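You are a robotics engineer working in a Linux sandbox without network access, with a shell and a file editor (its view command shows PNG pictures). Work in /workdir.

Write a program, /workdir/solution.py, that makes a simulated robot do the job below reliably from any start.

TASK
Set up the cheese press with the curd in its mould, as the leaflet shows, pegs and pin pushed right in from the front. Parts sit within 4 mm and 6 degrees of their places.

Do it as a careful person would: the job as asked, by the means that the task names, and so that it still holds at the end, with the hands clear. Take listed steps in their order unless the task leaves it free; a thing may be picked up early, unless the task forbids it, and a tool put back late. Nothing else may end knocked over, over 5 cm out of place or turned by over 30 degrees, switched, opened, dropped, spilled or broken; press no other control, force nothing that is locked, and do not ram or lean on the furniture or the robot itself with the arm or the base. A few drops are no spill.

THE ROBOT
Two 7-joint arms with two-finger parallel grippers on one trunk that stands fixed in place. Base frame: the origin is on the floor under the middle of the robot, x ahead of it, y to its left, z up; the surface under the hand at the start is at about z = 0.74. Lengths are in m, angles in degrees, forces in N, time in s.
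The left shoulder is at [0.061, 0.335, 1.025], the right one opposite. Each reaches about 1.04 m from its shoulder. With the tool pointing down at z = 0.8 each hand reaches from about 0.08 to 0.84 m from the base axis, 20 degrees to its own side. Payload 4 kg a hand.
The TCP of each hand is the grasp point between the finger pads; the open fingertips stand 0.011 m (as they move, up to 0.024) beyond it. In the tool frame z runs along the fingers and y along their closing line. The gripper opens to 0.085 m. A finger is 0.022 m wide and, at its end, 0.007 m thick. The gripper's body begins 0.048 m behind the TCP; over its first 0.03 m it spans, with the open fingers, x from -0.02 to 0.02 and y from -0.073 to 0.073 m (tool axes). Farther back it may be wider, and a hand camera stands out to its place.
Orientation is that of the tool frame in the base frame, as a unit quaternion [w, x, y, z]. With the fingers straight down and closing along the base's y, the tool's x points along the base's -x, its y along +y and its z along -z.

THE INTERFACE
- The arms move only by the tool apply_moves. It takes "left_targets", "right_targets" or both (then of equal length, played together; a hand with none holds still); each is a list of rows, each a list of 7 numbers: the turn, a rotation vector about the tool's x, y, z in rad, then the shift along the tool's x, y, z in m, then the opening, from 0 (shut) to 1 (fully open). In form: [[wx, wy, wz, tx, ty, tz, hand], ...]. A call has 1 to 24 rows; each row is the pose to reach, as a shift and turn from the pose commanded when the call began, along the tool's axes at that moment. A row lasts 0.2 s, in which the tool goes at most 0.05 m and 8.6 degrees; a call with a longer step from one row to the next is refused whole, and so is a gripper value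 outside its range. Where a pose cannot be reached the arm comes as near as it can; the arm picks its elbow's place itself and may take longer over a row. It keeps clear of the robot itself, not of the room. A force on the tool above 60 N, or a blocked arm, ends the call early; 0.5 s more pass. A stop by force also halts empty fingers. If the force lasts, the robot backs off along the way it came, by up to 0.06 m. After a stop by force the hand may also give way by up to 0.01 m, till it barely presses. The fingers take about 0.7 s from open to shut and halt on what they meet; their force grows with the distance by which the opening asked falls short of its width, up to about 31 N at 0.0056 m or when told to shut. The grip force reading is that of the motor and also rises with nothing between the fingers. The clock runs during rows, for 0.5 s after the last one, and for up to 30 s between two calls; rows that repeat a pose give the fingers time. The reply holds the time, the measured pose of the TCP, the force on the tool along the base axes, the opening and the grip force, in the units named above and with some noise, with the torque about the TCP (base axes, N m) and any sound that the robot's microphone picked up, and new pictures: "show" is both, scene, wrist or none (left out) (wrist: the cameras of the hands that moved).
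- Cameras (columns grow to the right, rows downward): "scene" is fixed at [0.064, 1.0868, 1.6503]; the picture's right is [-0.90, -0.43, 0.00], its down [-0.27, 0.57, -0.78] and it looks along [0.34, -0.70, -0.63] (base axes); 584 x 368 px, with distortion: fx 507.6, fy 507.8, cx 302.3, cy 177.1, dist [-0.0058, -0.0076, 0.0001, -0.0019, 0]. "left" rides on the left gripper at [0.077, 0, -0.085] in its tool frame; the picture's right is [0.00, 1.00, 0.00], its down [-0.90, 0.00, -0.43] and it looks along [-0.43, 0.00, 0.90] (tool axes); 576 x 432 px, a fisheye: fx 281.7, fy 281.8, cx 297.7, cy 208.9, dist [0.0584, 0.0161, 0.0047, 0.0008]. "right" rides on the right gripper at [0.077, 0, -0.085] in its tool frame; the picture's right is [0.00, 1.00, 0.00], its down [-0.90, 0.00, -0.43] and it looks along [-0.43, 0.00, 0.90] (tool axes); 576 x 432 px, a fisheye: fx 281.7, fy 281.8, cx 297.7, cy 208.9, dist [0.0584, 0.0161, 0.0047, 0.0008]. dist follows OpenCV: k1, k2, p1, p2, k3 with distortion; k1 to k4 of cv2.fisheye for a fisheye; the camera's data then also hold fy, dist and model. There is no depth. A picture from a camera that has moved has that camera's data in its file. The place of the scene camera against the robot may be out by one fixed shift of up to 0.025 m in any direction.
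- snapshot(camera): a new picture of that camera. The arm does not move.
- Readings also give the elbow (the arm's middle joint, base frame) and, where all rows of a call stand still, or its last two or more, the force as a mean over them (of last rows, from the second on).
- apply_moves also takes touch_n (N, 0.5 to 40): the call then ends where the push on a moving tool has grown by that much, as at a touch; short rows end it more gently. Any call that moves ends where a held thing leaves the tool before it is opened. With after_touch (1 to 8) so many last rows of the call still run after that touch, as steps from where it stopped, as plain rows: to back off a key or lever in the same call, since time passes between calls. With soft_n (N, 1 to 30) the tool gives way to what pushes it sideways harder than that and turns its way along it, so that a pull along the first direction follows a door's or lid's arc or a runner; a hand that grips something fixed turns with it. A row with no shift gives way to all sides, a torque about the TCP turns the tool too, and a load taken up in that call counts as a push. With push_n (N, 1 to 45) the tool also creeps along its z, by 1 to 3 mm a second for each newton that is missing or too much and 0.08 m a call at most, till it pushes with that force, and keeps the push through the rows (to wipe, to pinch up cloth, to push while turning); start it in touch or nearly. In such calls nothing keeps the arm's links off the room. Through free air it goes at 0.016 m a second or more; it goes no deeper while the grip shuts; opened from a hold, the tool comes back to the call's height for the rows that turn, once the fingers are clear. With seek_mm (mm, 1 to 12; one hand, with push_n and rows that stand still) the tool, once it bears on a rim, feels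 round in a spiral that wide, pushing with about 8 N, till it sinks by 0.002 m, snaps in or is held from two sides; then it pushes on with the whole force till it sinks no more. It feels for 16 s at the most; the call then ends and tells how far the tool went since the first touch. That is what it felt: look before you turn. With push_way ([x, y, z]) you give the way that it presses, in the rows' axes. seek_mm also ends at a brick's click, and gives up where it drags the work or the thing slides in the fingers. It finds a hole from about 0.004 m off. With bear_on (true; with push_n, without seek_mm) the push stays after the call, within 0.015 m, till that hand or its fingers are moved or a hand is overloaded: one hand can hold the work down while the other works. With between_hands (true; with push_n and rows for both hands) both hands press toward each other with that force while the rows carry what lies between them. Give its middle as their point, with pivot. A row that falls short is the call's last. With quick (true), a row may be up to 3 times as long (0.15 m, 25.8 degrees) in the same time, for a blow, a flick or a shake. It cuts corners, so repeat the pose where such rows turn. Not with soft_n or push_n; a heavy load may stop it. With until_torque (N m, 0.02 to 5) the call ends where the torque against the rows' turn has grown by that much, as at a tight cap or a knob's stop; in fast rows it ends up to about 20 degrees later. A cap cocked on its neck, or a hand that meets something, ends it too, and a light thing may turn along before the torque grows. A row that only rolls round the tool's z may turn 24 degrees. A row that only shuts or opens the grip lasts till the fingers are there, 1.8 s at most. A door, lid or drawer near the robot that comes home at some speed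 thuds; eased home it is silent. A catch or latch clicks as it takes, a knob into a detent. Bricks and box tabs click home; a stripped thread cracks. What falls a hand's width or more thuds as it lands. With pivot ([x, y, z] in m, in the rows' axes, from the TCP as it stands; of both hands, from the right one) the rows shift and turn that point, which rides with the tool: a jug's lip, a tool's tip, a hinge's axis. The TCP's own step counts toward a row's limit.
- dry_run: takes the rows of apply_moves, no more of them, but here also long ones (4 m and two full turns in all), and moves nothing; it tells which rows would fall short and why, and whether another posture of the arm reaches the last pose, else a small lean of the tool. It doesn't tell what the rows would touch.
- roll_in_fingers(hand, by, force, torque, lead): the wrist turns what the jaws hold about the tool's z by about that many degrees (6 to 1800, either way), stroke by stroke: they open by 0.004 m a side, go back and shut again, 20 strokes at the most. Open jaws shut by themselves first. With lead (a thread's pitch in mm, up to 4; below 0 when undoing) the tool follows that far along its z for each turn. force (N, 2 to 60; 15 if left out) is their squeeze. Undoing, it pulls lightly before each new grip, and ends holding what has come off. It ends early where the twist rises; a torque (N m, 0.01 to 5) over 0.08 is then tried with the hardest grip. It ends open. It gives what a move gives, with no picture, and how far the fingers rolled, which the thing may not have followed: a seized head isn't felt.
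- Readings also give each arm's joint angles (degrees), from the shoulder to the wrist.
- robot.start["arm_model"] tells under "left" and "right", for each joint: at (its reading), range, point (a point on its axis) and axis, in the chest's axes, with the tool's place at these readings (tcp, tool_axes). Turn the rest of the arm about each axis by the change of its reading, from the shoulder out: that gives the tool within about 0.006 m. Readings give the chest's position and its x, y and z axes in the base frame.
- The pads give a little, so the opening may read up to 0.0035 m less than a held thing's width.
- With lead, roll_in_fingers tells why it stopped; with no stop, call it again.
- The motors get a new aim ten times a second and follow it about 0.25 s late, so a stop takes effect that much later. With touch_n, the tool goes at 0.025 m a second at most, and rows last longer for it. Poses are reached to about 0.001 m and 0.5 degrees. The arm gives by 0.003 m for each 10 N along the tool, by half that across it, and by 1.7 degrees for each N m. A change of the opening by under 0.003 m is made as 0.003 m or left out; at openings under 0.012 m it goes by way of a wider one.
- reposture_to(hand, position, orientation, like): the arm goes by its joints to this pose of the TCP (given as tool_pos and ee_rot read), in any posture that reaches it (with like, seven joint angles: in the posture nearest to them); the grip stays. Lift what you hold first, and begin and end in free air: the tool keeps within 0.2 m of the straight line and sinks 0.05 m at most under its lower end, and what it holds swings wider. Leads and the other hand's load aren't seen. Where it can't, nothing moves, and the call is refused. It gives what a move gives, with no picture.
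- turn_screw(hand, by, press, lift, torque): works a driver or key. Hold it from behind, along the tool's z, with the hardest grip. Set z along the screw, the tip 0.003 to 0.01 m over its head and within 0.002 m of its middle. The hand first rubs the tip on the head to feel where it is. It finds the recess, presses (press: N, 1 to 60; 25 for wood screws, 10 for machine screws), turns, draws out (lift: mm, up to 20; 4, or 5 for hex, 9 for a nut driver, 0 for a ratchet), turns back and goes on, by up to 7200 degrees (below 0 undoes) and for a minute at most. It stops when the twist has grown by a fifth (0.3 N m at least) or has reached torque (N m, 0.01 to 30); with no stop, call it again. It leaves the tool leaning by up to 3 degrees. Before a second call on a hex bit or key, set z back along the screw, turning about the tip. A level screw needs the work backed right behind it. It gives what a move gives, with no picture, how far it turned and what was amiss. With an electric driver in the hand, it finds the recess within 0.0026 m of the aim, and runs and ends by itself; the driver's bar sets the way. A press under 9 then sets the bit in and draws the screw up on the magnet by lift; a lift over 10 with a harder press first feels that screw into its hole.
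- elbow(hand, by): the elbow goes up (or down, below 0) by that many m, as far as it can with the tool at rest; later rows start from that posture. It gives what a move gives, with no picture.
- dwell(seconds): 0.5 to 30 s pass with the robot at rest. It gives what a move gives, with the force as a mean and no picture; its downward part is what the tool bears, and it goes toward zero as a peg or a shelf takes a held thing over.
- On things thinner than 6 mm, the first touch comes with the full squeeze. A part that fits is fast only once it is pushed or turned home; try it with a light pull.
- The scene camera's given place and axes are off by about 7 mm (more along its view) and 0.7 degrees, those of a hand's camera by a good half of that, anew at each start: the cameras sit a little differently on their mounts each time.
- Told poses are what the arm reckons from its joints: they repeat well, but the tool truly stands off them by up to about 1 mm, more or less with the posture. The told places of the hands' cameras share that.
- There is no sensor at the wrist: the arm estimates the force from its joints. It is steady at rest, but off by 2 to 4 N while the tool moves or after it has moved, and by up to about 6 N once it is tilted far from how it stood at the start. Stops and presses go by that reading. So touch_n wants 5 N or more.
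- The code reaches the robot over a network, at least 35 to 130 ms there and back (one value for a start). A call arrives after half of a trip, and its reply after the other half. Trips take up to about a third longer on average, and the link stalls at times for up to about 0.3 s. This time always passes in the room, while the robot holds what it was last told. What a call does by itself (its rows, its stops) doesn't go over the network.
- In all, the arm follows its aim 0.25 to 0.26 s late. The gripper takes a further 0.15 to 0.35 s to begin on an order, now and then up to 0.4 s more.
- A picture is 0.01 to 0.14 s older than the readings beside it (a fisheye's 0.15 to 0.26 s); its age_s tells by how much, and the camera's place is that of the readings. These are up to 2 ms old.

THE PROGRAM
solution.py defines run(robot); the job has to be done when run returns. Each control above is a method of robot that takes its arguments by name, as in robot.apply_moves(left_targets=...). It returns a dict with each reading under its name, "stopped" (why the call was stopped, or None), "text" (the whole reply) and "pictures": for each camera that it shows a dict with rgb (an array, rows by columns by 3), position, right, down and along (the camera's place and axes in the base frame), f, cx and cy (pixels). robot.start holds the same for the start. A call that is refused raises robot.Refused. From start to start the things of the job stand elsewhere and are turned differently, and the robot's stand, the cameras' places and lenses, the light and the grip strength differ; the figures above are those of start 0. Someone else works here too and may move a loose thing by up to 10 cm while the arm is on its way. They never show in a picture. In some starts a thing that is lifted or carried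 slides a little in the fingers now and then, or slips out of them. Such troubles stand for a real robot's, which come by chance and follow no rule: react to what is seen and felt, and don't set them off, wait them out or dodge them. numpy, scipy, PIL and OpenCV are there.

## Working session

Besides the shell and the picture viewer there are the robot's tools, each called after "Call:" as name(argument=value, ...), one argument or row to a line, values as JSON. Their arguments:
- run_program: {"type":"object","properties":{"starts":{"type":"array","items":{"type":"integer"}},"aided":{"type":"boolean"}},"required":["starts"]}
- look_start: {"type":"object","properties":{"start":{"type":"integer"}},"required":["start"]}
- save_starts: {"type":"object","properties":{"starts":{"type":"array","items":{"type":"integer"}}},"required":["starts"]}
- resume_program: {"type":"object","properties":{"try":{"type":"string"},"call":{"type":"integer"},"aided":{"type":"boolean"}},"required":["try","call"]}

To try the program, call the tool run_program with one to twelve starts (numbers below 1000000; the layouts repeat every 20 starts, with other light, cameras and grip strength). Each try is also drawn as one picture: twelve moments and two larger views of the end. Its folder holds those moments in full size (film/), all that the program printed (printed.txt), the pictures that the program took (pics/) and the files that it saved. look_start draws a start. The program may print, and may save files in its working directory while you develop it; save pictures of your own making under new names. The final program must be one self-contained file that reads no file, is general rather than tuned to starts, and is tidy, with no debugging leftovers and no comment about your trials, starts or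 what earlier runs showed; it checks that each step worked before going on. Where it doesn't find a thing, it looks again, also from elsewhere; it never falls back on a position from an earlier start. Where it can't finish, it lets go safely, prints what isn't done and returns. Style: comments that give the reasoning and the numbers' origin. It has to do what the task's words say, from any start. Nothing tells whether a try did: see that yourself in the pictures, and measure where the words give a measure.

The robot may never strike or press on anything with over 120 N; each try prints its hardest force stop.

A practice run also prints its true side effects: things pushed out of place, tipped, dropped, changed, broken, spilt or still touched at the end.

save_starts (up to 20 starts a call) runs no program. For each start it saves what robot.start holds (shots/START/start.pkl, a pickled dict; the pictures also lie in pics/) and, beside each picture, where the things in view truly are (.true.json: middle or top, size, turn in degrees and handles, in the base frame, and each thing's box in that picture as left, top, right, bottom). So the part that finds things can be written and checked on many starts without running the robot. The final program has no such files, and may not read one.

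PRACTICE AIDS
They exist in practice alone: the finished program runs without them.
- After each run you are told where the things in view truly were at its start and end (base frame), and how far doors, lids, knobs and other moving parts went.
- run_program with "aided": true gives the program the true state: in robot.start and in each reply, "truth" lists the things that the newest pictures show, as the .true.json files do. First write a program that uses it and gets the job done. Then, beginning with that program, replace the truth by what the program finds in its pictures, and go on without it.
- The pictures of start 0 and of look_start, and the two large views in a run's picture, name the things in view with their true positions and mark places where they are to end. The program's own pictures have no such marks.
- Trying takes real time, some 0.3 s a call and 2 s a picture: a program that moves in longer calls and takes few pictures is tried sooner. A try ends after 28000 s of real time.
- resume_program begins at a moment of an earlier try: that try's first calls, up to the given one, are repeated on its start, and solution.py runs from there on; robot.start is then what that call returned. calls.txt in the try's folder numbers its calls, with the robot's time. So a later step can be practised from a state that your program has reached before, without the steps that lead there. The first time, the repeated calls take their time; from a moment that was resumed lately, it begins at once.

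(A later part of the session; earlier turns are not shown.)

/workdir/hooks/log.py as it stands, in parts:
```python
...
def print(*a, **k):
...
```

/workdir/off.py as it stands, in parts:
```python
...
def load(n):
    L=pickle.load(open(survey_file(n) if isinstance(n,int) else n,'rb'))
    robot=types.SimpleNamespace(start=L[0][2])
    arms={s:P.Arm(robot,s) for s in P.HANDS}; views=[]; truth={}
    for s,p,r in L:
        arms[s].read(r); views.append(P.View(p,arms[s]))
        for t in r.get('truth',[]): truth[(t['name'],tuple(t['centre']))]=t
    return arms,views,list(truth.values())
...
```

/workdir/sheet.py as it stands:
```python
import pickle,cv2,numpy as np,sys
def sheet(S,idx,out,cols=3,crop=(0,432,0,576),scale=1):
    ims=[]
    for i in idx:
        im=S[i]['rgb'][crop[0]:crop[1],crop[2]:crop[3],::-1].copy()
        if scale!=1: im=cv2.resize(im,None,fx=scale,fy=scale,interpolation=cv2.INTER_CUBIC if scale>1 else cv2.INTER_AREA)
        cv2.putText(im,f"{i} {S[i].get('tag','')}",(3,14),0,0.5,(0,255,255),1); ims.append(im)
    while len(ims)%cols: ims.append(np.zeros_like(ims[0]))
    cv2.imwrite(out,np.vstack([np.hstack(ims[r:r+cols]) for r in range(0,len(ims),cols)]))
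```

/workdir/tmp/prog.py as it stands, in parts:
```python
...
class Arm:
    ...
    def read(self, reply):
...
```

Call:
run_program(
  starts=[220,221,222,224,225,227,228,232,234,238],
  aided=false,
)

```text
start 220: the program ran to its end; ended at 1082 s after 611 calls; force stops 0; side effects: none; picture: runs/067_start220/film.png
truly, at the start (base frame, m): cheese press frame middle [0.475, 0.019, 0.858], turned -89.0 degrees; whey cup middle [0.323, 0.235, 0.755], turned 8.0 degrees; drip pan middle [0.35, 0.38, 0.748], turned -86.0 degrees; cheese mould middle [0.621, 0.49, 0.765], turned -99.0 degrees; mould liner middle [0.58, 0.265, 0.769], turned 130.0 degrees; curd round middle [0.46, 0.533, 0.757], turned -132.0 degrees; mould follower middle [0.557, -0.198, 0.757], turned -173.0 degrees; guide bar middle [0.361, -0.341, 0.748], turned 98.0 degrees; locking peg middle [0.424, -0.178, 0.747], turned -97.0 degrees; locking peg middle [0.456, -0.222, 0.747], turned -67.0 degrees; plunger middle [0.577, -0.267, 0.781], turned -112.0 degrees; press lever middle [0.32, -0.039, 0.772], turned -96.0 degrees; pivot pin middle [0.51, -0.332, 0.747], turned -120.0 degrees; large press weight middle [0.595, -0.353, 0.748], turned 118.0 degrees; small press weight middle [0.658, -0.124, 0.747], turned -50.0 degrees; curd saucer middle [0.47, 0.305, 0.744], turned -90.0 degrees
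truly, at the end (base frame, m): cheese press frame middle [0.475, 0.019, 0.858], turned -89.0 degrees; whey cup middle [0.415, 0.072, 0.775], turned 10.0 degrees; drip pan middle [0.492, 0.075, 0.802], turned -89.0 degrees; cheese mould middle [0.508, 0.075, 0.823], turned 157.0 degrees; mould liner middle [0.507, 0.076, 0.831], turned 130.0 degrees; mould follower middle [0.508, 0.076, 0.857], turned -172.0 degrees; guide bar middle [0.507, 0.074, 0.908], turned 91.0 degrees; locking peg middle [0.499, -0.001, 0.92], turned -89.0 degrees; locking peg middle [0.497, 0.149, 0.92], turned -89.0 degrees; plunger middle [0.507, 0.074, 0.91], turned 120.0 degrees; press lever middle [0.508, 0.009, 0.981], turned -89.0 degrees; pivot pin middle [0.499, 0.149, 0.963], turned -89.0 degrees; large press weight middle [0.511, -0.122, 0.977], turned 120.0 degrees; small press weight middle [0.51, -0.121, 0.992], turned -153.0 degrees; curd saucer middle [0.47, 0.305, 0.744], turned -90.0 degrees
Trying again: the right arm was stopped on its way: stopped in row 8 (right hand): the held thing left the tool; the commanded pose is now the measured one.
Trying again: the small weight has slipped out of the fingers.
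The press is set up.

start 221: the program ran to its end; ended at 975 s after 549 calls; force stops 0; side effects: none; picture: runs/067_start221/film.png
truly, at the start (base frame, m): cheese press frame middle [0.536, 0.016, 0.858], turned -89.0 degrees; whey cup middle [0.631, 0.275, 0.755], turned -14.0 degrees; drip pan middle [0.502, 0.503, 0.748], turned -127.0 degrees; cheese mould middle [0.669, 0.382, 0.765], turned -143.0 degrees; mould liner middle [0.398, 0.308, 0.769], turned -48.0 degrees; curd round middle [0.72, 0.147, 0.757], turned 126.0 degrees; mould follower middle [0.604, -0.247, 0.757], turned -95.0 degrees; guide bar middle [0.445, -0.277, 0.748], turned 92.0 degrees; locking peg middle [0.519, -0.213, 0.747], turned -103.0 degrees; locking peg middle [0.522, -0.31, 0.747], turned -102.0 degrees; plunger middle [0.665, -0.349, 0.781], turned -56.0 degrees; press lever middle [0.335, -0.252, 0.772], turned -93.0 degrees; pivot pin middle [0.543, -0.347, 0.747], turned -89.0 degrees; large press weight middle [0.554, -0.409, 0.748], turned 25.0 degrees; small press weight middle [0.699, -0.216, 0.747], turned -124.0 degrees; curd saucer middle [0.52, 0.255, 0.744], turned -90.0 degrees
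truly, at the end (base frame, m): cheese press frame middle [0.536, 0.017, 0.858], turned -89.0 degrees; whey cup middle [0.476, 0.071, 0.775], turned -88.0 degrees; drip pan middle [0.554, 0.071, 0.802], turned -89.0 degrees; cheese mould middle [0.569, 0.071, 0.823], turned 94.0 degrees; mould liner middle [0.569, 0.07, 0.831], turned -47.0 degrees; mould follower middle [0.57, 0.071, 0.857], turned -125.0 degrees; guide bar middle [0.569, 0.072, 0.908], turned 91.0 degrees; locking peg middle [0.561, -0.003, 0.92], turned -89.0 degrees; locking peg middle [0.558, 0.147, 0.92], turned -89.0 degrees; plunger middle [0.569, 0.072, 0.91], turned -152.0 degrees; press lever middle [0.569, 0.006, 0.981], turned -89.0 degrees; pivot pin middle [0.562, 0.147, 0.962], turned -89.0 degrees; large press weight middle [0.571, -0.124, 0.977], turned -49.0 degrees; small press weight middle [0.571, -0.124, 0.992], turned -136.0 degrees
The press is set up.

start 222: the program ran to its end; ended at 1202 s after 687 calls; force stops 0; side effects: none; picture: runs/067_start222/film.png
truly, at the start (base frame, m): cheese press frame middle [0.551, -0.073, 0.858], turned -91.0 degrees; whey cup middle [0.363, 0.037, 0.755], turned 2.0 degrees; drip pan middle [0.441, 0.299, 0.748], turned -92.0 degrees; cheese mould middle [0.702, 0.383, 0.765], turned -135.0 degrees; mould liner middle [0.768, 0.042, 0.769], turned 14.0 degrees; curd round middle [0.623, 0.22, 0.757], turned -108.0 degrees; mould follower middle [0.648, -0.302, 0.757], turned 62.0 degrees; guide bar middle [0.442, -0.422, 0.748], turned -99.0 degrees; locking peg middle [0.558, -0.327, 0.747], turned -127.0 degrees; locking peg middle [0.646, -0.385, 0.747], turned -123.0 degrees; plunger middle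 [0.56, -0.435, 0.781], turned -71.0 degrees; press lever middle [0.361, -0.177, 0.772], turned -86.0 degrees; pivot pin middle [0.53, -0.492, 0.747], turned -112.0 degrees; large press weight middle [0.633, -0.571, 0.748], turned -149.0 degrees; small press weight middle [0.36, -0.413, 0.747], turned 44.0 degrees; curd saucer middle [0.52, 0.155, 0.744], turned -90.0 degrees
truly, at the end (base frame, m): cheese press frame middle [0.552, -0.073, 0.858], turned -91.0 degrees; whey cup middle [0.493, -0.017, 0.775], turned 1.0 degrees; drip pan middle [0.571, -0.018, 0.802], turned -91.0 degrees; cheese mould middle [0.586, -0.018, 0.823], turned 180.0 degrees; mould liner middle [0.587, -0.016, 0.831], turned 103.0 degrees; mould follower middle [0.587, -0.018, 0.857], turned 91.0 degrees; guide bar middle [0.586, -0.018, 0.908], turned -91.0 degrees; locking peg middle [0.577, 0.057, 0.92], turned -91.0 degrees; locking peg middle [0.576, -0.093, 0.92], turned -91.0 degrees; plunger middle [0.586, -0.018, 0.91], turned -140.0 degrees; press lever middle [0.583, -0.084, 0.981], turned -91.0 degrees; pivot pin middle [0.58, 0.056, 0.963], turned -91.0 degrees; large press weight middle [0.582, -0.214, 0.977], turned -75.0 degrees; small press weight middle [0.582, -0.214, 0.992], turned 75.0 degrees
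Trying again: the left hand can't hold the press down.
Trying again: the pivot pin has missed its hole.
The press is set up.

start 224: the program ran to its end; ended at 939 s after 511 calls; force stops 0; side effects: none; picture: runs/067_start224/film.png
truly, at the start (base frame, m): cheese press frame middle [0.492, -0.09, 0.858], turned -87.0 degrees; whey cup middle [0.358, 0.21, 0.755], turned -12.0 degrees; drip pan middle [0.414, 0.392, 0.748], turned -150.0 degrees; cheese mould middle [0.565, 0.337, 0.765], turned -62.0 degrees; mould liner middle [0.629, 0.213, 0.769], turned 78.0 degrees; curd round middle [0.723, 0.047, 0.757], turned -17.0 degrees; mould follower middle [0.652, -0.108, 0.757], turned 75.0 degrees; guide bar middle [0.382, -0.437, 0.748], turned 91.0 degrees; locking peg middle [0.335, -0.242, 0.747], turned -102.0 degrees; locking peg middle [0.499, -0.32, 0.747], turned -115.0 degrees; plunger middle [0.562, -0.317, 0.781], turned -77.0 degrees; press lever middle [0.315, -0.051, 0.772], turned 104.0 degrees; pivot pin middle [0.487, -0.435, 0.747], turned -114.0 degrees; large press weight middle [0.659, -0.43, 0.748], turned -135.0 degrees; small press weight middle [0.59, -0.574, 0.747], turned 35.0 degrees; curd saucer middle [0.47, 0.205, 0.744], turned -90.0 degrees
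truly, at the end (base frame, m): cheese press frame middle [0.492, -0.09, 0.858], turned -87.0 degrees; whey cup middle [0.43, -0.038, 0.775], turned -10.0 degrees; drip pan middle [0.508, -0.034, 0.802], turned -87.0 degrees; cheese mould middle [0.523, -0.032, 0.823], turned -104.0 degrees; mould liner middle [0.523, -0.031, 0.831], turned 82.0 degrees; mould follower middle [0.523, -0.03, 0.857], turned 48.0 degrees; guide bar middle [0.522, -0.033, 0.908], turned 93.0 degrees; locking peg middle [0.517, -0.109, 0.92], turned -87.0 degrees; locking peg middle [0.509, 0.041, 0.92], turned -87.0 degrees; plunger middle [0.523, -0.032, 0.91], turned 66.0 degrees; press lever middle [0.526, -0.099, 0.981], turned -87.0 degrees; large press weight middle [0.533, -0.228, 0.977], turned -87.0 degrees; small press weight middle [0.534, -0.229, 0.992], turned 52.0 degrees
The press is set up.

start 225: the program ran to its end; ended at 1065 s after 582 calls; force stops 0; side effects: none; picture: runs/067_start225/film.png
truly, at the start (base frame, m): cheese press frame middle [0.497, 0.056, 0.858], turned -90.0 degrees; whey cup middle [0.31, 0.264, 0.755], turned 59.0 degrees; drip pan middle [0.394, 0.449, 0.748], turned -118.0 degrees; cheese mould middle [0.618, 0.533, 0.765], turned 11.0 degrees; mould liner middle [0.681, 0.158, 0.769], turned -56.0 degrees; curd round middle [0.61, 0.296, 0.757], turned 74.0 degrees; mould follower middle [0.591, -0.196, 0.757], turned 55.0 degrees; guide bar middle [0.403, -0.429, 0.748], turned -174.0 degrees; locking peg middle [0.494, -0.149, 0.747], turned -97.0 degrees; locking peg middle [0.458, -0.261, 0.747], turned -63.0 degrees; plunger middle [0.506, -0.315, 0.781], turned -96.0 degrees; press lever middle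 [0.329, 0.026, 0.772], turned -90.0 degrees; pivot pin middle [0.579, -0.319, 0.747], turned -76.0 degrees; large press weight middle [0.66, -0.055, 0.748], turned 55.0 degrees; small press weight middle [0.363, -0.198, 0.747], turned -75.0 degrees; curd saucer middle [0.47, 0.305, 0.744], turned -90.0 degrees
truly, at the end (base frame, m): cheese press frame middle [0.498, 0.056, 0.858], turned -90.0 degrees; whey cup middle [0.438, 0.111, 0.775], turned 59.0 degrees; drip pan middle [0.517, 0.111, 0.802], turned -90.0 degrees; cheese mould middle [0.532, 0.111, 0.823], turned -95.0 degrees; mould liner middle [0.533, 0.112, 0.831], turned -56.0 degrees; mould follower middle [0.533, 0.113, 0.857], turned 85.0 degrees; guide bar middle [0.531, 0.111, 0.908], turned 90.0 degrees; locking peg middle [0.522, 0.186, 0.92], turned -90.0 degrees; locking peg middle [0.522, 0.036, 0.92], turned -90.0 degrees; plunger middle [0.531, 0.111, 0.91], turned 6.0 degrees; press lever middle [0.53, 0.045, 0.981], turned -90.0 degrees; pivot pin middle [0.523, 0.185, 0.963], turned -91.0 degrees; large press weight middle [0.53, -0.086, 0.977], turned -6.0 degrees; small press weight middle [0.529, -0.086, 0.992], turned -75.0 degrees; curd saucer middle [0.47, 0.305, 0.744], turned -90.0 degrees
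Trying again: the small weight has slipped out of the fingers.
The press is set up.

start 227: the program ran to its end; ended at 1108 s after 604 calls; force stops 0; side effects: none; picture: runs/067_start227/film.png
truly, at the start (base frame, m): cheese press frame middle [0.437, 0.044, 0.858], turned -87.0 degrees; whey cup middle [0.695, 0.423, 0.755], turned -78.0 degrees; drip pan middle [0.345, 0.349, 0.748], turned 11.0 degrees; cheese mould middle [0.363, 0.495, 0.765], turned -51.0 degrees; mould liner middle [0.618, 0.122, 0.769], turned -53.0 degrees; curd round middle [0.484, 0.357, 0.761], turned -77.0 degrees; mould follower middle [0.599, -0.174, 0.757], turned 49.0 degrees; guide bar middle [0.521, -0.456, 0.748], turned 8.0 degrees; locking peg middle [0.423, -0.185, 0.747], turned -90.0 degrees; locking peg middle [0.458, -0.229, 0.747], turned -106.0 degrees; plunger middle [0.462, -0.307, 0.781], turned -64.0 degrees; press lever middle [0.258, -0.03, 0.772], turned 90.0 degrees; pivot pin middle [0.496, -0.173, 0.747], turned -117.0 degrees; large press weight middle [0.316, -0.282, 0.748], turned 34.0 degrees; small press weight middle [0.358, -0.188, 0.747], turned 148.0 degrees; curd saucer middle [0.484, 0.357, 0.744], turned -77.0 degrees
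truly, at the end (base frame, m): cheese press frame middle [0.437, 0.044, 0.858], turned -87.0 degrees; whey cup middle [0.375, 0.095, 0.775], turned -150.0 degrees; drip pan middle [0.453, 0.1, 0.802], turned -87.0 degrees; cheese mould middle [0.468, 0.101, 0.823], turned 146.0 degrees; mould liner middle [0.468, 0.102, 0.831], turned -53.0 degrees; mould follower middle [0.469, 0.103, 0.857], turned 22.0 degrees; guide bar middle [0.468, 0.101, 0.908], turned 93.0 degrees; locking peg middle [0.462, 0.025, 0.92], turned -87.0 degrees; locking peg middle [0.454, 0.175, 0.92], turned -87.0 degrees; plunger middle [0.467, 0.102, 0.91], turned -87.0 degrees; press lever middle [0.471, 0.035, 0.981], turned -87.0 degrees; pivot pin middle [0.459, 0.175, 0.963], turned -87.0 degrees; large press weight middle [0.477, -0.096, 0.977], turned 8.0 degrees; small press weight middle [0.477, -0.095, 0.992], turned -116.0 degrees; curd saucer middle [0.484, 0.357, 0.744], turned -77.0 degrees
Trying again: the mould is no longer where it was.
Trying again: the pivot pin is no longer where it was.
Trying again: the small weight has slipped out of the fingers.
The press is set up.

start 228: the program ran to its end; ended at 1120 s after 628 calls; force stops 0; side effects: none; picture: runs/067_start228/film.png
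truly, at the start (base frame, m): cheese press frame middle [0.43, 0.006, 0.858], turned -94.0 degrees; whey cup middle [0.298, 0.324, 0.755], turned -49.0 degrees; drip pan middle [0.313, 0.456, 0.748], turned 164.0 degrees; cheese mould middle [0.501, 0.439, 0.765], turned -174.0 degrees; mould liner middle [0.518, 0.319, 0.769], turned -99.0 degrees; curd round middle [0.653, 0.082, 0.757], turned -132.0 degrees; mould follower middle [0.553, -0.246, 0.757], turned -97.0 degrees; guide bar middle [0.392, -0.483, 0.748], turned -107.0 degrees; locking peg middle [0.453, -0.203, 0.747], turned -111.0 degrees; locking peg middle [0.355, -0.291, 0.747], turned -104.0 degrees; plunger middle [0.446, -0.335, 0.781], turned -91.0 degrees; press lever middle [0.277, -0.082, 0.772], turned -95.0 degrees; pivot pin middle [0.506, -0.368, 0.747], turned -107.0 degrees; large press weight middle [0.589, -0.339, 0.748], turned 169.0 degrees; small press weight middle [0.358, -0.227, 0.747], turned -100.0 degrees; curd saucer middle [0.42, 0.255, 0.744], turned -90.0 degrees
truly, at the end (base frame, m): cheese press frame middle [0.43, 0.006, 0.858], turned -94.0 degrees; whey cup middle [0.374, 0.065, 0.775], turned -113.0 degrees; drip pan middle [0.452, 0.06, 0.802], turned -94.0 degrees; cheese mould middle [0.467, 0.059, 0.823], turned 76.0 degrees; mould liner middle [0.467, 0.06, 0.831], turned -105.0 degrees; mould follower middle [0.468, 0.06, 0.857], turned -106.0 degrees; guide bar middle [0.467, 0.058, 0.908], turned -94.0 degrees; locking peg middle [0.463, 0.134, 0.92], turned -94.0 degrees; locking peg middle [0.453, -0.016, 0.92], turned -94.0 degrees; plunger middle [0.466, 0.058, 0.91], turned 44.0 degrees; press lever middle [0.463, -0.007, 0.981], turned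 -94.0 degrees; pivot pin middle [0.467, 0.134, 0.963], turned -94.0 degrees; large press weight middle [0.454, -0.137, 0.977], turned -105.0 degrees; small press weight middle [0.454, -0.137, 0.992], turned -91.0 degrees
Trying again: the drip pan has slipped out of the fingers.
Trying again: the curd has slipped out of the fingers.
Trying again: the follower has slipped out of the fingers.
The press is set up.

start 232: the program ran to its end; ended at 1095 s after 607 calls; force stops 0; side effects: none; picture: runs/067_start232/film.png
truly, at the start (base frame, m): cheese press frame middle [0.447, 0.005, 0.858], turned -90.0 degrees; whey cup middle [0.307, 0.186, 0.755], turned -2.0 degrees; drip pan middle [0.35, 0.475, 0.748], turned 92.0 degrees; cheese mould middle [0.499, 0.418, 0.765], turned 2.0 degrees; mould liner middle [0.704, 0.27, 0.769], turned 95.0 degrees; curd round middle [0.409, 0.282, 0.761], turned -93.0 degrees; mould follower middle [0.617, -0.088, 0.757], turned -135.0 degrees; guide bar middle [0.325, -0.306, 0.748], turned -109.0 degrees; locking peg middle [0.52, -0.245, 0.747], turned -73.0 degrees; locking peg middle [0.421, -0.289, 0.747], turned -94.0 degrees; plunger middle [0.493, -0.31, 0.781], turned -68.0 degrees; press lever middle [0.286, -0.023, 0.772], turned -90.0 degrees; pivot pin middle [0.429, -0.372, 0.747], turned -88.0 degrees; large press weight middle [0.634, -0.219, 0.748], turned -160.0 degrees; small press weight middle [0.515, -0.369, 0.747], turned -98.0 degrees; curd saucer middle [0.409, 0.282, 0.744], turned -93.0 degrees
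truly, at the end (base frame, m): cheese press frame middle [0.448, 0.005, 0.858], turned -90.0 degrees; whey cup middle [0.389, 0.059, 0.775], turned -1.0 degrees; drip pan middle [0.466, 0.06, 0.802], turned -90.0 degrees; cheese mould middle [0.482, 0.06, 0.823], turned -118.0 degrees; mould liner middle [0.483, 0.061, 0.831], turned 94.0 degrees; mould follower middle [0.483, 0.061, 0.857], turned -165.0 degrees; guide bar middle [0.481, 0.06, 0.908], turned 90.0 degrees; locking peg middle [0.472, 0.135, 0.92], turned -90.0 degrees; locking peg middle [0.472, -0.015, 0.92], turned -90.0 degrees; plunger middle [0.482, 0.061, 0.91], turned 105.0 degrees; press lever middle [0.481, -0.005, 0.981], turned -90.0 degrees; pivot pin middle [0.476, 0.135, 0.963], turned -90.0 degrees; large press weight middle [0.481, -0.135, 0.977], turned -70.0 degrees; small press weight middle [0.481, -0.135, 0.992], turned -99.0 degrees; curd saucer middle [0.409, 0.282, 0.744], turned -93.0 degrees
Trying again: the guide bar has slipped out of the fingers.
Trying again: the left arm was stopped on its way: stopped in row 21 (left hand): the held thing left the tool; the commanded pose is now the measured one.
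Trying again: the plunger has slipped out of the fingers.
The press is set up.

start 234: the program ran to its end; ended at 921 s after 506 calls; force stops 0; side effects: none; picture: runs/067_start234/film.png
truly, at the start (base frame, m): 
truly, at the end (base frame, m): cheese press frame middle [0.541, -0.01, 0.858], turned -91.0 degrees; whey cup middle [0.483, 0.047, 0.775], turned -119.0 degrees; drip pan middle [0.561, 0.044, 0.802], turned -91.0 degrees; cheese mould middle [0.576, 0.044, 0.823], turned -7.0 degrees; mould liner middle [0.577, 0.043, 0.831], turned 149.0 degrees; mould follower middle [0.578, 0.043, 0.857], turned 111.0 degrees; guide bar middle [0.575, 0.043, 0.908], turned -91.0 degrees; locking peg middle [0.568, 0.119, 0.92], turned -91.0 degrees; locking peg middle [0.564, -0.031, 0.92], turned -91.0 degrees; plunger middle [0.576, 0.043, 0.91], turned 108.0 degrees; press lever middle [0.573, -0.022, 0.981], turned -91.0 degrees; pivot pin middle [0.572, 0.119, 0.963], turned -91.0 degrees; large press weight middle [0.571, -0.153, 0.977], turned 167.0 degrees; small press weight middle [0.57, -0.153, 0.992], turned -41.0 degrees
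The press is set up.

start 238: the program ran to its end; ended at 990 s after 571 calls; force stops 0; side effects: none; picture: runs/067_start238/film.png
truly, at the start (base frame, m): cheese press frame middle [0.427, -0.004, 0.858], turned -88.0 degrees; whey cup middle [0.324, 0.234, 0.755], turned -118.0 degrees; drip pan middle [0.375, 0.362, 0.748], turned -88.0 degrees; cheese mould middle [0.577, 0.352, 0.765], turned 68.0 degrees; mould liner middle [0.675, 0.004, 0.769], turned -155.0 degrees; curd round middle [0.482, 0.507, 0.757], turned 124.0 degrees; mould follower middle [0.317, -0.249, 0.757], turned -179.0 degrees; guide bar middle [0.267, -0.399, 0.748], turned 81.0 degrees; locking peg middle [0.435, -0.239, 0.747], turned -76.0 degrees; locking peg middle [0.499, -0.336, 0.747], turned -88.0 degrees; plunger middle [0.577, -0.317, 0.781], turned -118.0 degrees; press lever middle [0.264, -0.025, 0.772], turned -82.0 degrees; pivot pin middle [0.446, -0.385, 0.747], turned -117.0 degrees; large press weight middle [0.501, -0.458, 0.748], turned 143.0 degrees; small press weight middle [0.562, -0.223, 0.747], turned 76.0 degrees; curd saucer middle [0.42, 0.255, 0.744], turned -90.0 degrees
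truly, at the end (base frame, m): cheese press frame middle [0.428, -0.004, 0.858], turned -88.0 degrees; whey cup middle [0.366, 0.05, 0.775], turned -116.0 degrees; drip pan middle [0.445, 0.052, 0.802], turned -88.0 degrees; cheese mould middle [0.46, 0.053, 0.823], turned -33.0 degrees; mould liner middle [0.459, 0.052, 0.831], turned -33.0 degrees; mould follower middle [0.46, 0.053, 0.857], turned -178.0 degrees; guide bar middle [0.459, 0.051, 0.908], turned -88.0 degrees; locking peg middle [0.448, 0.127, 0.92], turned -88.0 degrees; locking peg middle [0.453, -0.023, 0.92], turned -88.0 degrees; plunger middle [0.459, 0.052, 0.91], turned 89.0 degrees; press lever middle [0.462, -0.014, 0.981], turned -88.0 degrees; pivot pin middle [0.452, 0.126, 0.962], turned -88.0 degrees; large press weight middle [0.466, -0.144, 0.977], turned 65.0 degrees; small press weight middle [0.466, -0.144, 0.992], turned 68.0 degrees
Trying again: the guide bar has slipped out of the fingers.
The press is set up.
```

```bash
cd /workdir; cat tmp/t55.py; ls runs/067_start224 runs/067_start224/film; ls runs/067_start224/pics | tail -20; cat tmp/sheet.py
```

```text
import numpy as np
names='frame cup pan mould liner follower bar peg peg plunger lever pin large small'.split()
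R={
202:(-91,[552,-73,493,-18,571,-18,586,-18,587,-18,587,-16,585,-18,576,57,576,-93,585,-17,583,-83,580,57,582,-214,581,-214]),
203:(-92,[595,96,538,153,616,150,631,150,630,151,629,151,631,150,619,75,624,225,630,151,627,84,628,224,621,-46,621,-46]),
206:(-91,[481,103,423,159,500,158,516,158,517,157,516,160,515,157,504,82,507,232,515,157,512,91,510,232,509,-40,509,-40]),
208:(-94,[430,6,375,66,452,60,467,59,467,59,467,60,467,59,463,134,452,-16,468,59,462,-7,467,134,453,-137,453,-139]),
209:(1,[509,70,455,9,454,86,454,100,453,100,453,101,454,102,379,92,528,94,453,103,519,102,378,96,649,103,649,103]),
210:(172,[602,171,665,222,654,145,653,131,654,130,653,131,652,130,579,150,727,129,653,130,587,139,727,125,457,158,456,158]),
211:(-94,[511,114,455,172,532,168,547,167,547,166,547,167,547,167,543,242,533,92,546,168,543,102,546,242,534,-27,535,-29]),
213:(174,[518,-51,580,3,572,-74,572,-89,573,-88,572,-89,569,-89,645,-88,496,-73,570,-90,505,-83,645,-91,375,-71,374,-70]),
215:(-89,[439,7,379,61,457,62,471,63,471,63,472,64,471,62,463,-13,461,137,472,62,472,-3,465,137,474,-134,474,-134]),
216:(11,[605,58,563,-11,548,64,545,78,545,79,544,78,545,80,620,86,473,56,545,80,610,92,473,59,737,117,738,117]),
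217:(-82,[445,9,379,55,456,66,469,68,470,68,472,70,470,68,451,141,472,-8,471,68,479,2,455,141,497,-126,498,-128]),
219:(-90,[509,97,449,152,527,152,543,152,544,152,543,152,542,153,532,227,533,77,542,153,541,87,536,227,542,-43,542,-44])}
X,Y=-55.05,32.65
nom=np.array([(0,0),(X,-59.1),(X,Y-14.3),(X,Y),(X,Y),(X,Y),(X,Y),(X-75,Y-9.15),(X+75,Y-9.15),(X,Y),(X-75+139.6+.3,Y),(X-75,Y-4.85),(X-75+270.5,Y),(X-75+270.5,Y)])
print('start',*[f'{n:>8}' for n in names[1:]])
for s,(a,p) in R.items():
    p=np.array(p,float).reshape(-1,2); best=None
    for da in np.linspace(-.5,.5,21):   # the told angle is rounded to a degree: refine it by bar and pegs
        c,n=np.cos(np.radians(a+da)),np.sin(np.radians(a+da)); q=(p-p[0])@np.array([[c,-n],[n,c]])
        if q[7,0]>q[8,0]: q[[7,8]]=q[[8,7]]
        e=q-nom; k=(e[[6,7,8,11]]**2).sum()
        if best is None or k<best[0]: best=k,e
    print(s,'  ',*[f'{np.hypot(*v):8.1f}' for v in best[1][1:]])
runs/067_start224:
calls.txt
film
film.png
pics
printed.txt
solution.py

runs/067_start224/film:
00_0s.png
01_44s.png
02_88s.png
03_123s.png
04_158s.png
05_224s.png
06_286s.png
07_406s.png
08_503s.png
09_692s.png
10_817s.png
11_939s.png
530_right.json
530_right.png
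534_right.json
534_right.png
537_right.json
537_right.png
541_right.json
541_right.png
545_right.json
545_right.png
549_right.json
549_right.png
552_right.json
552_right.png
554_right.json
554_right.png
557_right.json
557_right.png
560_right.json
560_right.png
import sys,cv2,numpy as np,json,glob
run=glob.glob('/workdir/runs/'+sys.argv[1]+'*')[0]; ims=[]
for n in sys.argv[2:]:
    p=glob.glob(f'{run}/pics/{n}_*.png')[0]; im=cv2.imread(p); d=json.load(open(p[:-3]+'json'))
    cv2.putText(im,n+' '+' '.join(f'{x*1e3:.0f}' for x in d['position']),(4,16),0,0.55,(255,255,0),1); ims.append(im)
while len(ims)%3: ims.append(0*ims[0])
cv2.imwrite('/workdir/tmp/a.png',np.vstack([np.hstack(ims[i:i+3]) for i in range(0,len(ims),3)]))
```

View /workdir/runs/067_start224/film.png

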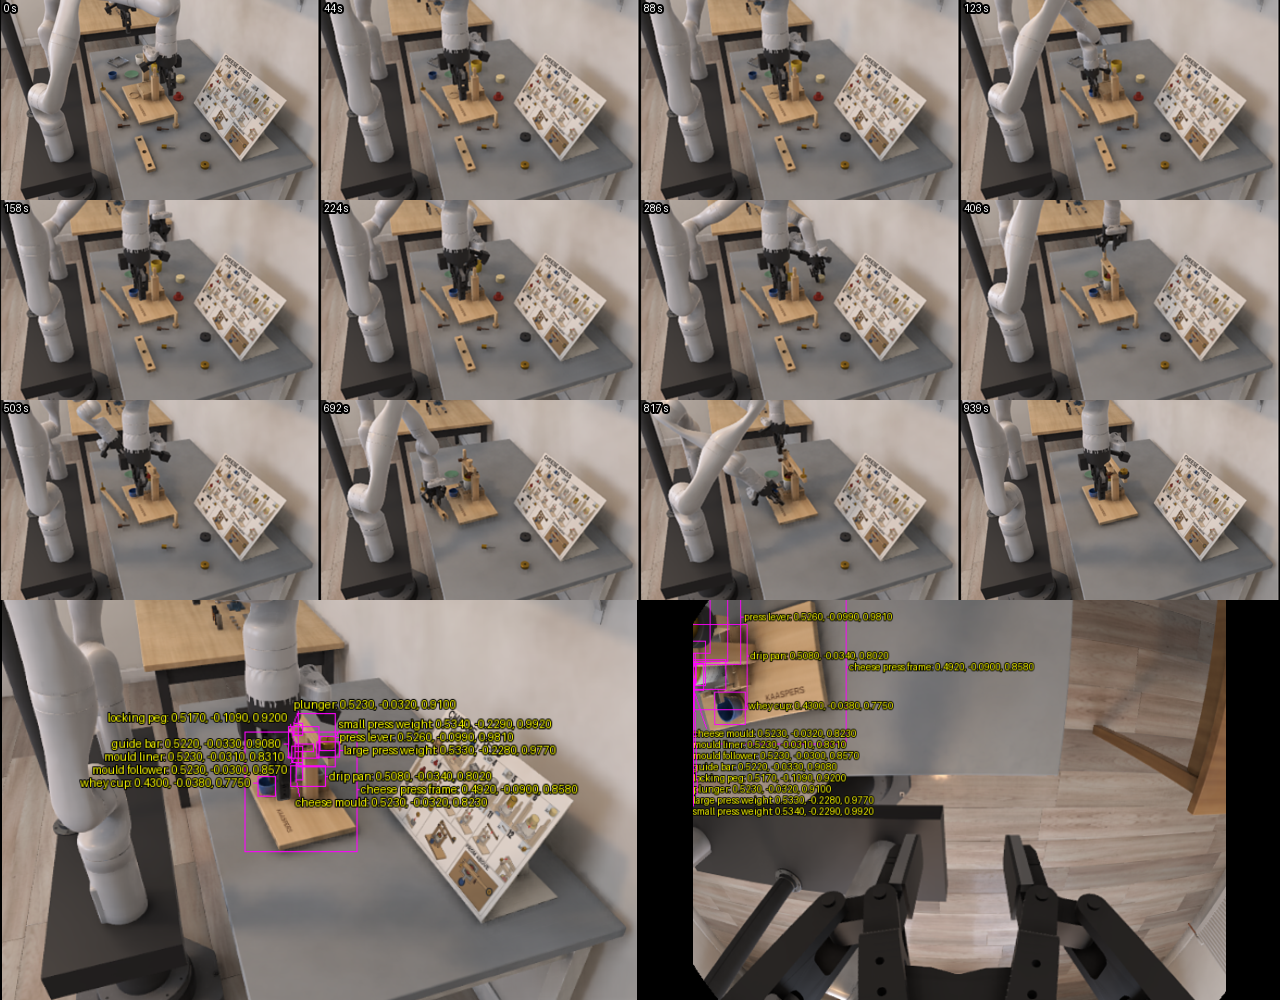

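View /workdir/runs/067_start228/film.png

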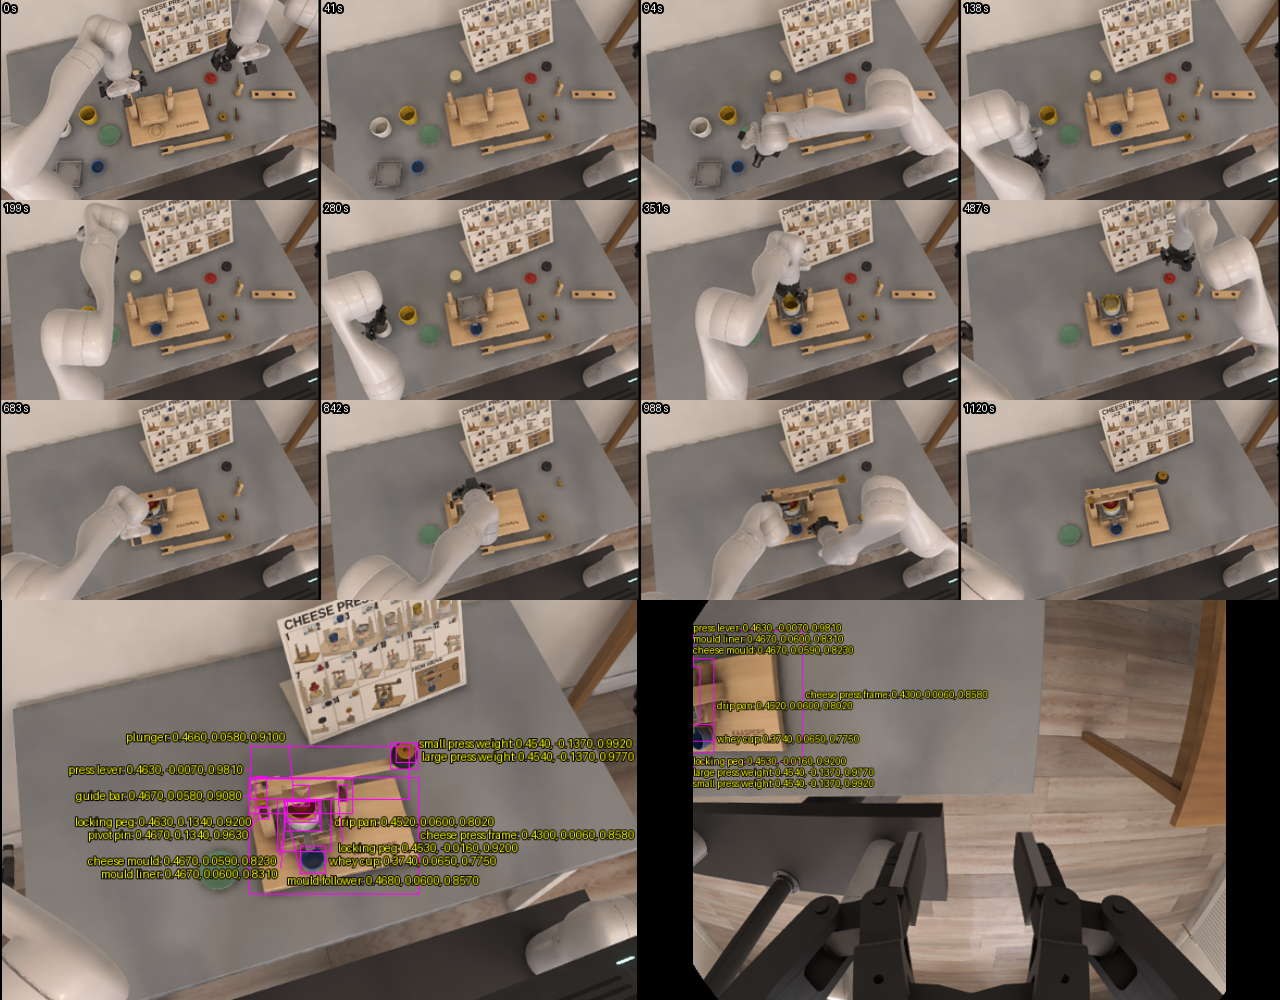

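```bash
cd /workdir; python3 - <<'E'
import re
s=open('tmp/t55.py').read()
R='''R={
220:(-89,[475,19,415,72,492,75,508,75,507,76,508,76,507,74,499,-1,497,149,507,74,508,9,499,149,511,-122,510,-121]),
221:(-89,[536,17,476,71,554,71,569,71,569,70,570,71,569,72,561,-3,558,147,569,72,569,6,562,147,571,-124,571,-124]),
222:(-91,[552,-73,493,-17,571,-18,586,-18,587,-16,587,-18,586,-18,577,57,576,-93,586,-18,583,-84,580,56,582,-214,582,-214]),
224:(-87,[492,-90,430,-38,508,-34,523,-32,523,-31,523,-30,522,-33,517,-109,509,41,523,-32,526,-99,np.nan,np.nan,533,-228,534,-229]),
225:(-90,[498,56,438,111,517,111,532,111,533,112,533,113,531,111,522,186,522,36,531,111,530,45,523,185,530,-86,529,-86]),
227:(-87,[437,44,375,95,453,100,468,101,468,102,469,103,468,101,462,25,454,175,467,102,471,35,459,175,477,-96,477,-95]),
228:(-94,[430,6,374,65,452,60,467,59,467,60,468,60,467,58,463,134,453,-16,466,58,463,-7,467,134,454,-137,454,-137]),
232:(-90,[448,5,389,59,466,60,482,60,483,61,483,61,481,60,472,135,472,-15,482,61,481,-5,476,135,481,-135,481,-135]),
234:(-91,[541,-10,483,47,561,44,576,44,577,43,578,43,575,43,568,119,564,-31,576,43,573,-22,572,119,571,-153,570,-153]),
238:(-88,[428,-4,366,50,445,52,460,53,459,52,460,53,459,51,448,127,453,-23,459,52,462,-14,452,126,466,-144,466,-144])}
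'''
s=re.sub(r'R=\{.*?\}\n',lambda m:R,s,flags=re.S).replace("(e[[6,7,8,11]]**2).sum()","np.nansum(e[[6,7,8,11]]**2)")
open('tmp/t56.py','w').write(s)
E
python3 tmp/t56.py
python3 - <<'E'
import glob,json,numpy as np
pin=np.array([.513,.041,.963])
for p in sorted(glob.glob('/workdir/runs/067_start224/pics/*.json'))[-32:]:
    d=json.load(open(p)); v=pin-np.array(d['position'])
    print(p.split('/')[-1],np.round(d['position'],3),round(np.linalg.norm(v),3),round(np.degrees(np.arccos(v@d['along']/np.linalg.norm(v)))))
E
```

```text
start      cup      pan    mould    liner follower      bar      peg      peg  plunger    lever      pin    large    small
220         1.0      0.7      1.4      1.4      1.9      0.7      1.0      0.5      0.7      0.8      1.5      1.4      0.3
221         0.5      1.3      1.7      2.6      2.4      1.0      0.3      1.3      1.0      1.5      0.5      1.3      1.3
222         0.6      0.2      0.9      2.9      1.9      0.9      0.4      0.7      0.9      1.8      1.2      1.4      1.4
224         0.2      0.4      1.8      2.6      3.6      0.4      0.1      0.6      1.8      1.2      nan      1.6      2.4
225         0.6      1.0      1.7      2.8      3.2      0.7      1.3      0.4      0.7      1.5      2.3      2.3      3.1
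227         1.3      0.3      1.1      1.8      3.2      1.1      0.5      0.6      1.5      1.1      0.3      1.5      0.9
228         1.1      0.6      0.6      1.5      2.0      0.7      0.0      1.1      0.8      1.4      0.4      1.8      1.8
232         1.2      0.5      1.2      2.4      2.4      0.2      0.2      0.6      1.6      0.4      0.1      0.9      0.9
234         0.6      0.6      0.9      2.3      3.1      1.2      0.4      0.4      1.5      1.4      0.3      2.0      1.7
238         1.5      0.5      1.4      0.1      1.4      0.9      0.4      1.0      0.1      1.5      0.8      1.5      1.5
414_left.json [ 0.396 -0.041  0.939] 0.145 37
417_left.json [ 0.396 -0.041  1.004] 0.149 32
424_right.json [ 0.341 -0.154  0.897] 0.268 89
428_right.json [ 0.342 -0.154  0.852] 0.282 97
432_right.json [ 0.341 -0.154  0.897] 0.268 89
436_right.json [0.52  0.004 1.107] 0.149 38
438_right.json [0.52  0.004 1.096] 0.138 39
441_right.json [0.519 0.005 1.066] 0.109 43
444_right.json [0.519 0.004 1.107] 0.149 38
449_right.json [ 0.399 -0.39   0.896] 0.451 104
452_right.json [ 0.398 -0.388  0.851] 0.458 110
456_right.json [ 0.4   -0.388  0.897] 0.449 105
460_right.json [0.354 0.034 1.066] 0.189 32
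473_right.json [0.368 0.035 1.069] 0.18 29
482_right.json [0.389 0.038 1.066] 0.162 25
489_right.json [0.399 0.038 1.066] 0.154 23
501_right.json [0.414 0.04  1.067] 0.144 19
511_right.json [0.356 0.037 1.065] 0.187 32
518_right.json [ 0.592 -0.468  0.895] 0.519 88
521_right.json [ 0.593 -0.468  0.848] 0.528 92
525_right.json [ 0.593 -0.467  0.894] 0.519 88
528_right.json [ 0.515 -0.309  1.137] 0.391 38
530_right.json [ 0.516 -0.307  1.124] 0.383 39
534_right.json [ 0.517 -0.306  1.076] 0.365 45
537_right.json [ 0.517 -0.308  1.135] 0.389 37
541_right.json [ 0.57  -0.648  0.898] 0.695 72
545_right.json [ 0.57  -0.648  0.85 ] 0.701 75
549_right.json [ 0.57  -0.647  0.896] 0.693 72
552_right.json [ 0.537 -0.309  1.138] 0.392 37
554_right.json [ 0.538 -0.308  1.126] 0.386 38
557_right.json [ 0.539 -0.306  1.095] 0.373 43
560_right.json [ 0.538 -0.308  1.138] 0.391 37
```

```bash
cd /workdir; python3 - <<'E'
import cv2,numpy as np,json
out=[]
for run,n,pin in (('067_start224','460_right',(.513,.041,.963)),('067_start224','501_right',(.513,.041,.963)),('067_start224','511_right',(.513,.041,.963)),('067_start224','560_right',(.513,.041,.963))):
    im=cv2.imread(f'runs/{run}/pics/{n}.png'); d=json.load(open(f'runs/{run}/pics/{n}.json'))
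    v=np.array(pin)-d['position']; c=np.array([v@d['right'],v@d['down'],v@d['along']])
    th=np.arctan2(np.hypot(*c[:2]),c[2]); u=np.array([d['cx'],d['cy']])+d['f']*th*c[:2]/np.hypot(*c[:2])
    h=90 if np.linalg.norm(v)<.3 else 45
    crop=cv2.getRectSubPix(im,(2*h,2*h),(float(u[0]),float(u[1])))
    crop=cv2.resize(crop,(540,540),interpolation=cv2.INTER_CUBIC); cv2.putText(crop,n,(4,20),0,.7,(255,255,0),2); out.append(crop)
cv2.imwrite('tmp/a224.png',np.vstack([np.hstack(out[:2]),np.hstack(out[2:])]))
E
sed -n 455,475p runs/067_start224/calls.txt | cut -c1-200
```

```text
455 825.0 s apply_moves
456 827.0 s dry_run
457 831.9 s apply_moves
458 836.9 s apply_moves
459 840.2 s apply_moves
460 841.0 s apply_moves
461 847.7 s reposture_to
462 849.7 s apply_moves
463 851.6 s apply_moves
464 851.9 s dry_run
465 856.8 s apply_moves
466 861.8 s apply_moves
467 864.8 s apply_moves
468 865.9 s apply_moves
469 866.7 s apply_moves
470 869.7 s apply_moves
471 870.8 s apply_moves
472 871.6 s apply_moves
473 873.7 s apply_moves
474 876.0 s apply_moves
475 877.1 s apply_moves
```

View /workdir/tmp/a224.png

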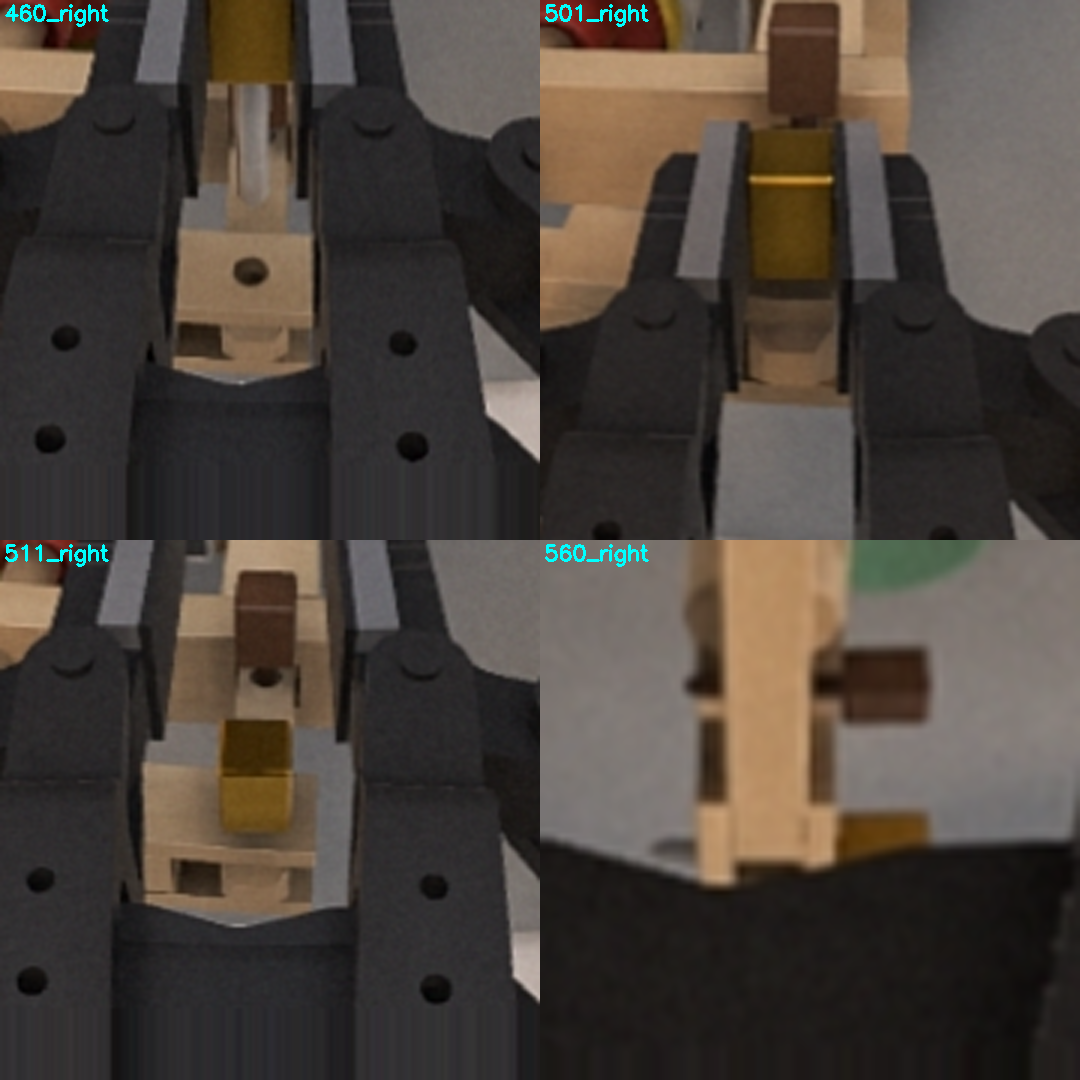

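```bash
cd /workdir; cmp solution.py runs/067_start238/solution.py && echo identical_to_tested; grep -nE "^(import|from) " solution.py; echo ---; grep -nE "\bopen\(|imread|imwrite|pickle|np\.(load|save)|truth|TODO|DEBUG|start ?[0-9]" solution.py; echo ---; grep -n "print(" solution.py; grep -c "slipped out" runs/067_*/printed.txt
```

```text
identical_to_tested
8:import itertools
9:from contextlib import contextmanager, nullcontext, suppress
10:from functools import cached_property, lru_cache
12:import cv2
13:import numpy as np
14:from scipy.spatial import cKDTree
15:from scipy.spatial.transform import Rotation
---
---
1315:            print("Looking again for:", ", ".join(missing))
2088:                print(f"Trying again: {trouble}.")
2111:        print(f"Stopping: {trouble}.")
2114:    print(f"Not fitted: {', '.join(undone)}." if undone else "The press is set up.")
runs/067_start220/printed.txt:1
runs/067_start221/printed.txt:0
runs/067_start222/printed.txt:0
runs/067_start224/printed.txt:0
runs/067_start225/printed.txt:1
runs/067_start227/printed.txt:1
runs/067_start228/printed.txt:3
runs/067_start232/printed.txt:2
runs/067_start234/printed.txt:0
runs/067_start238/printed.txt:1
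```

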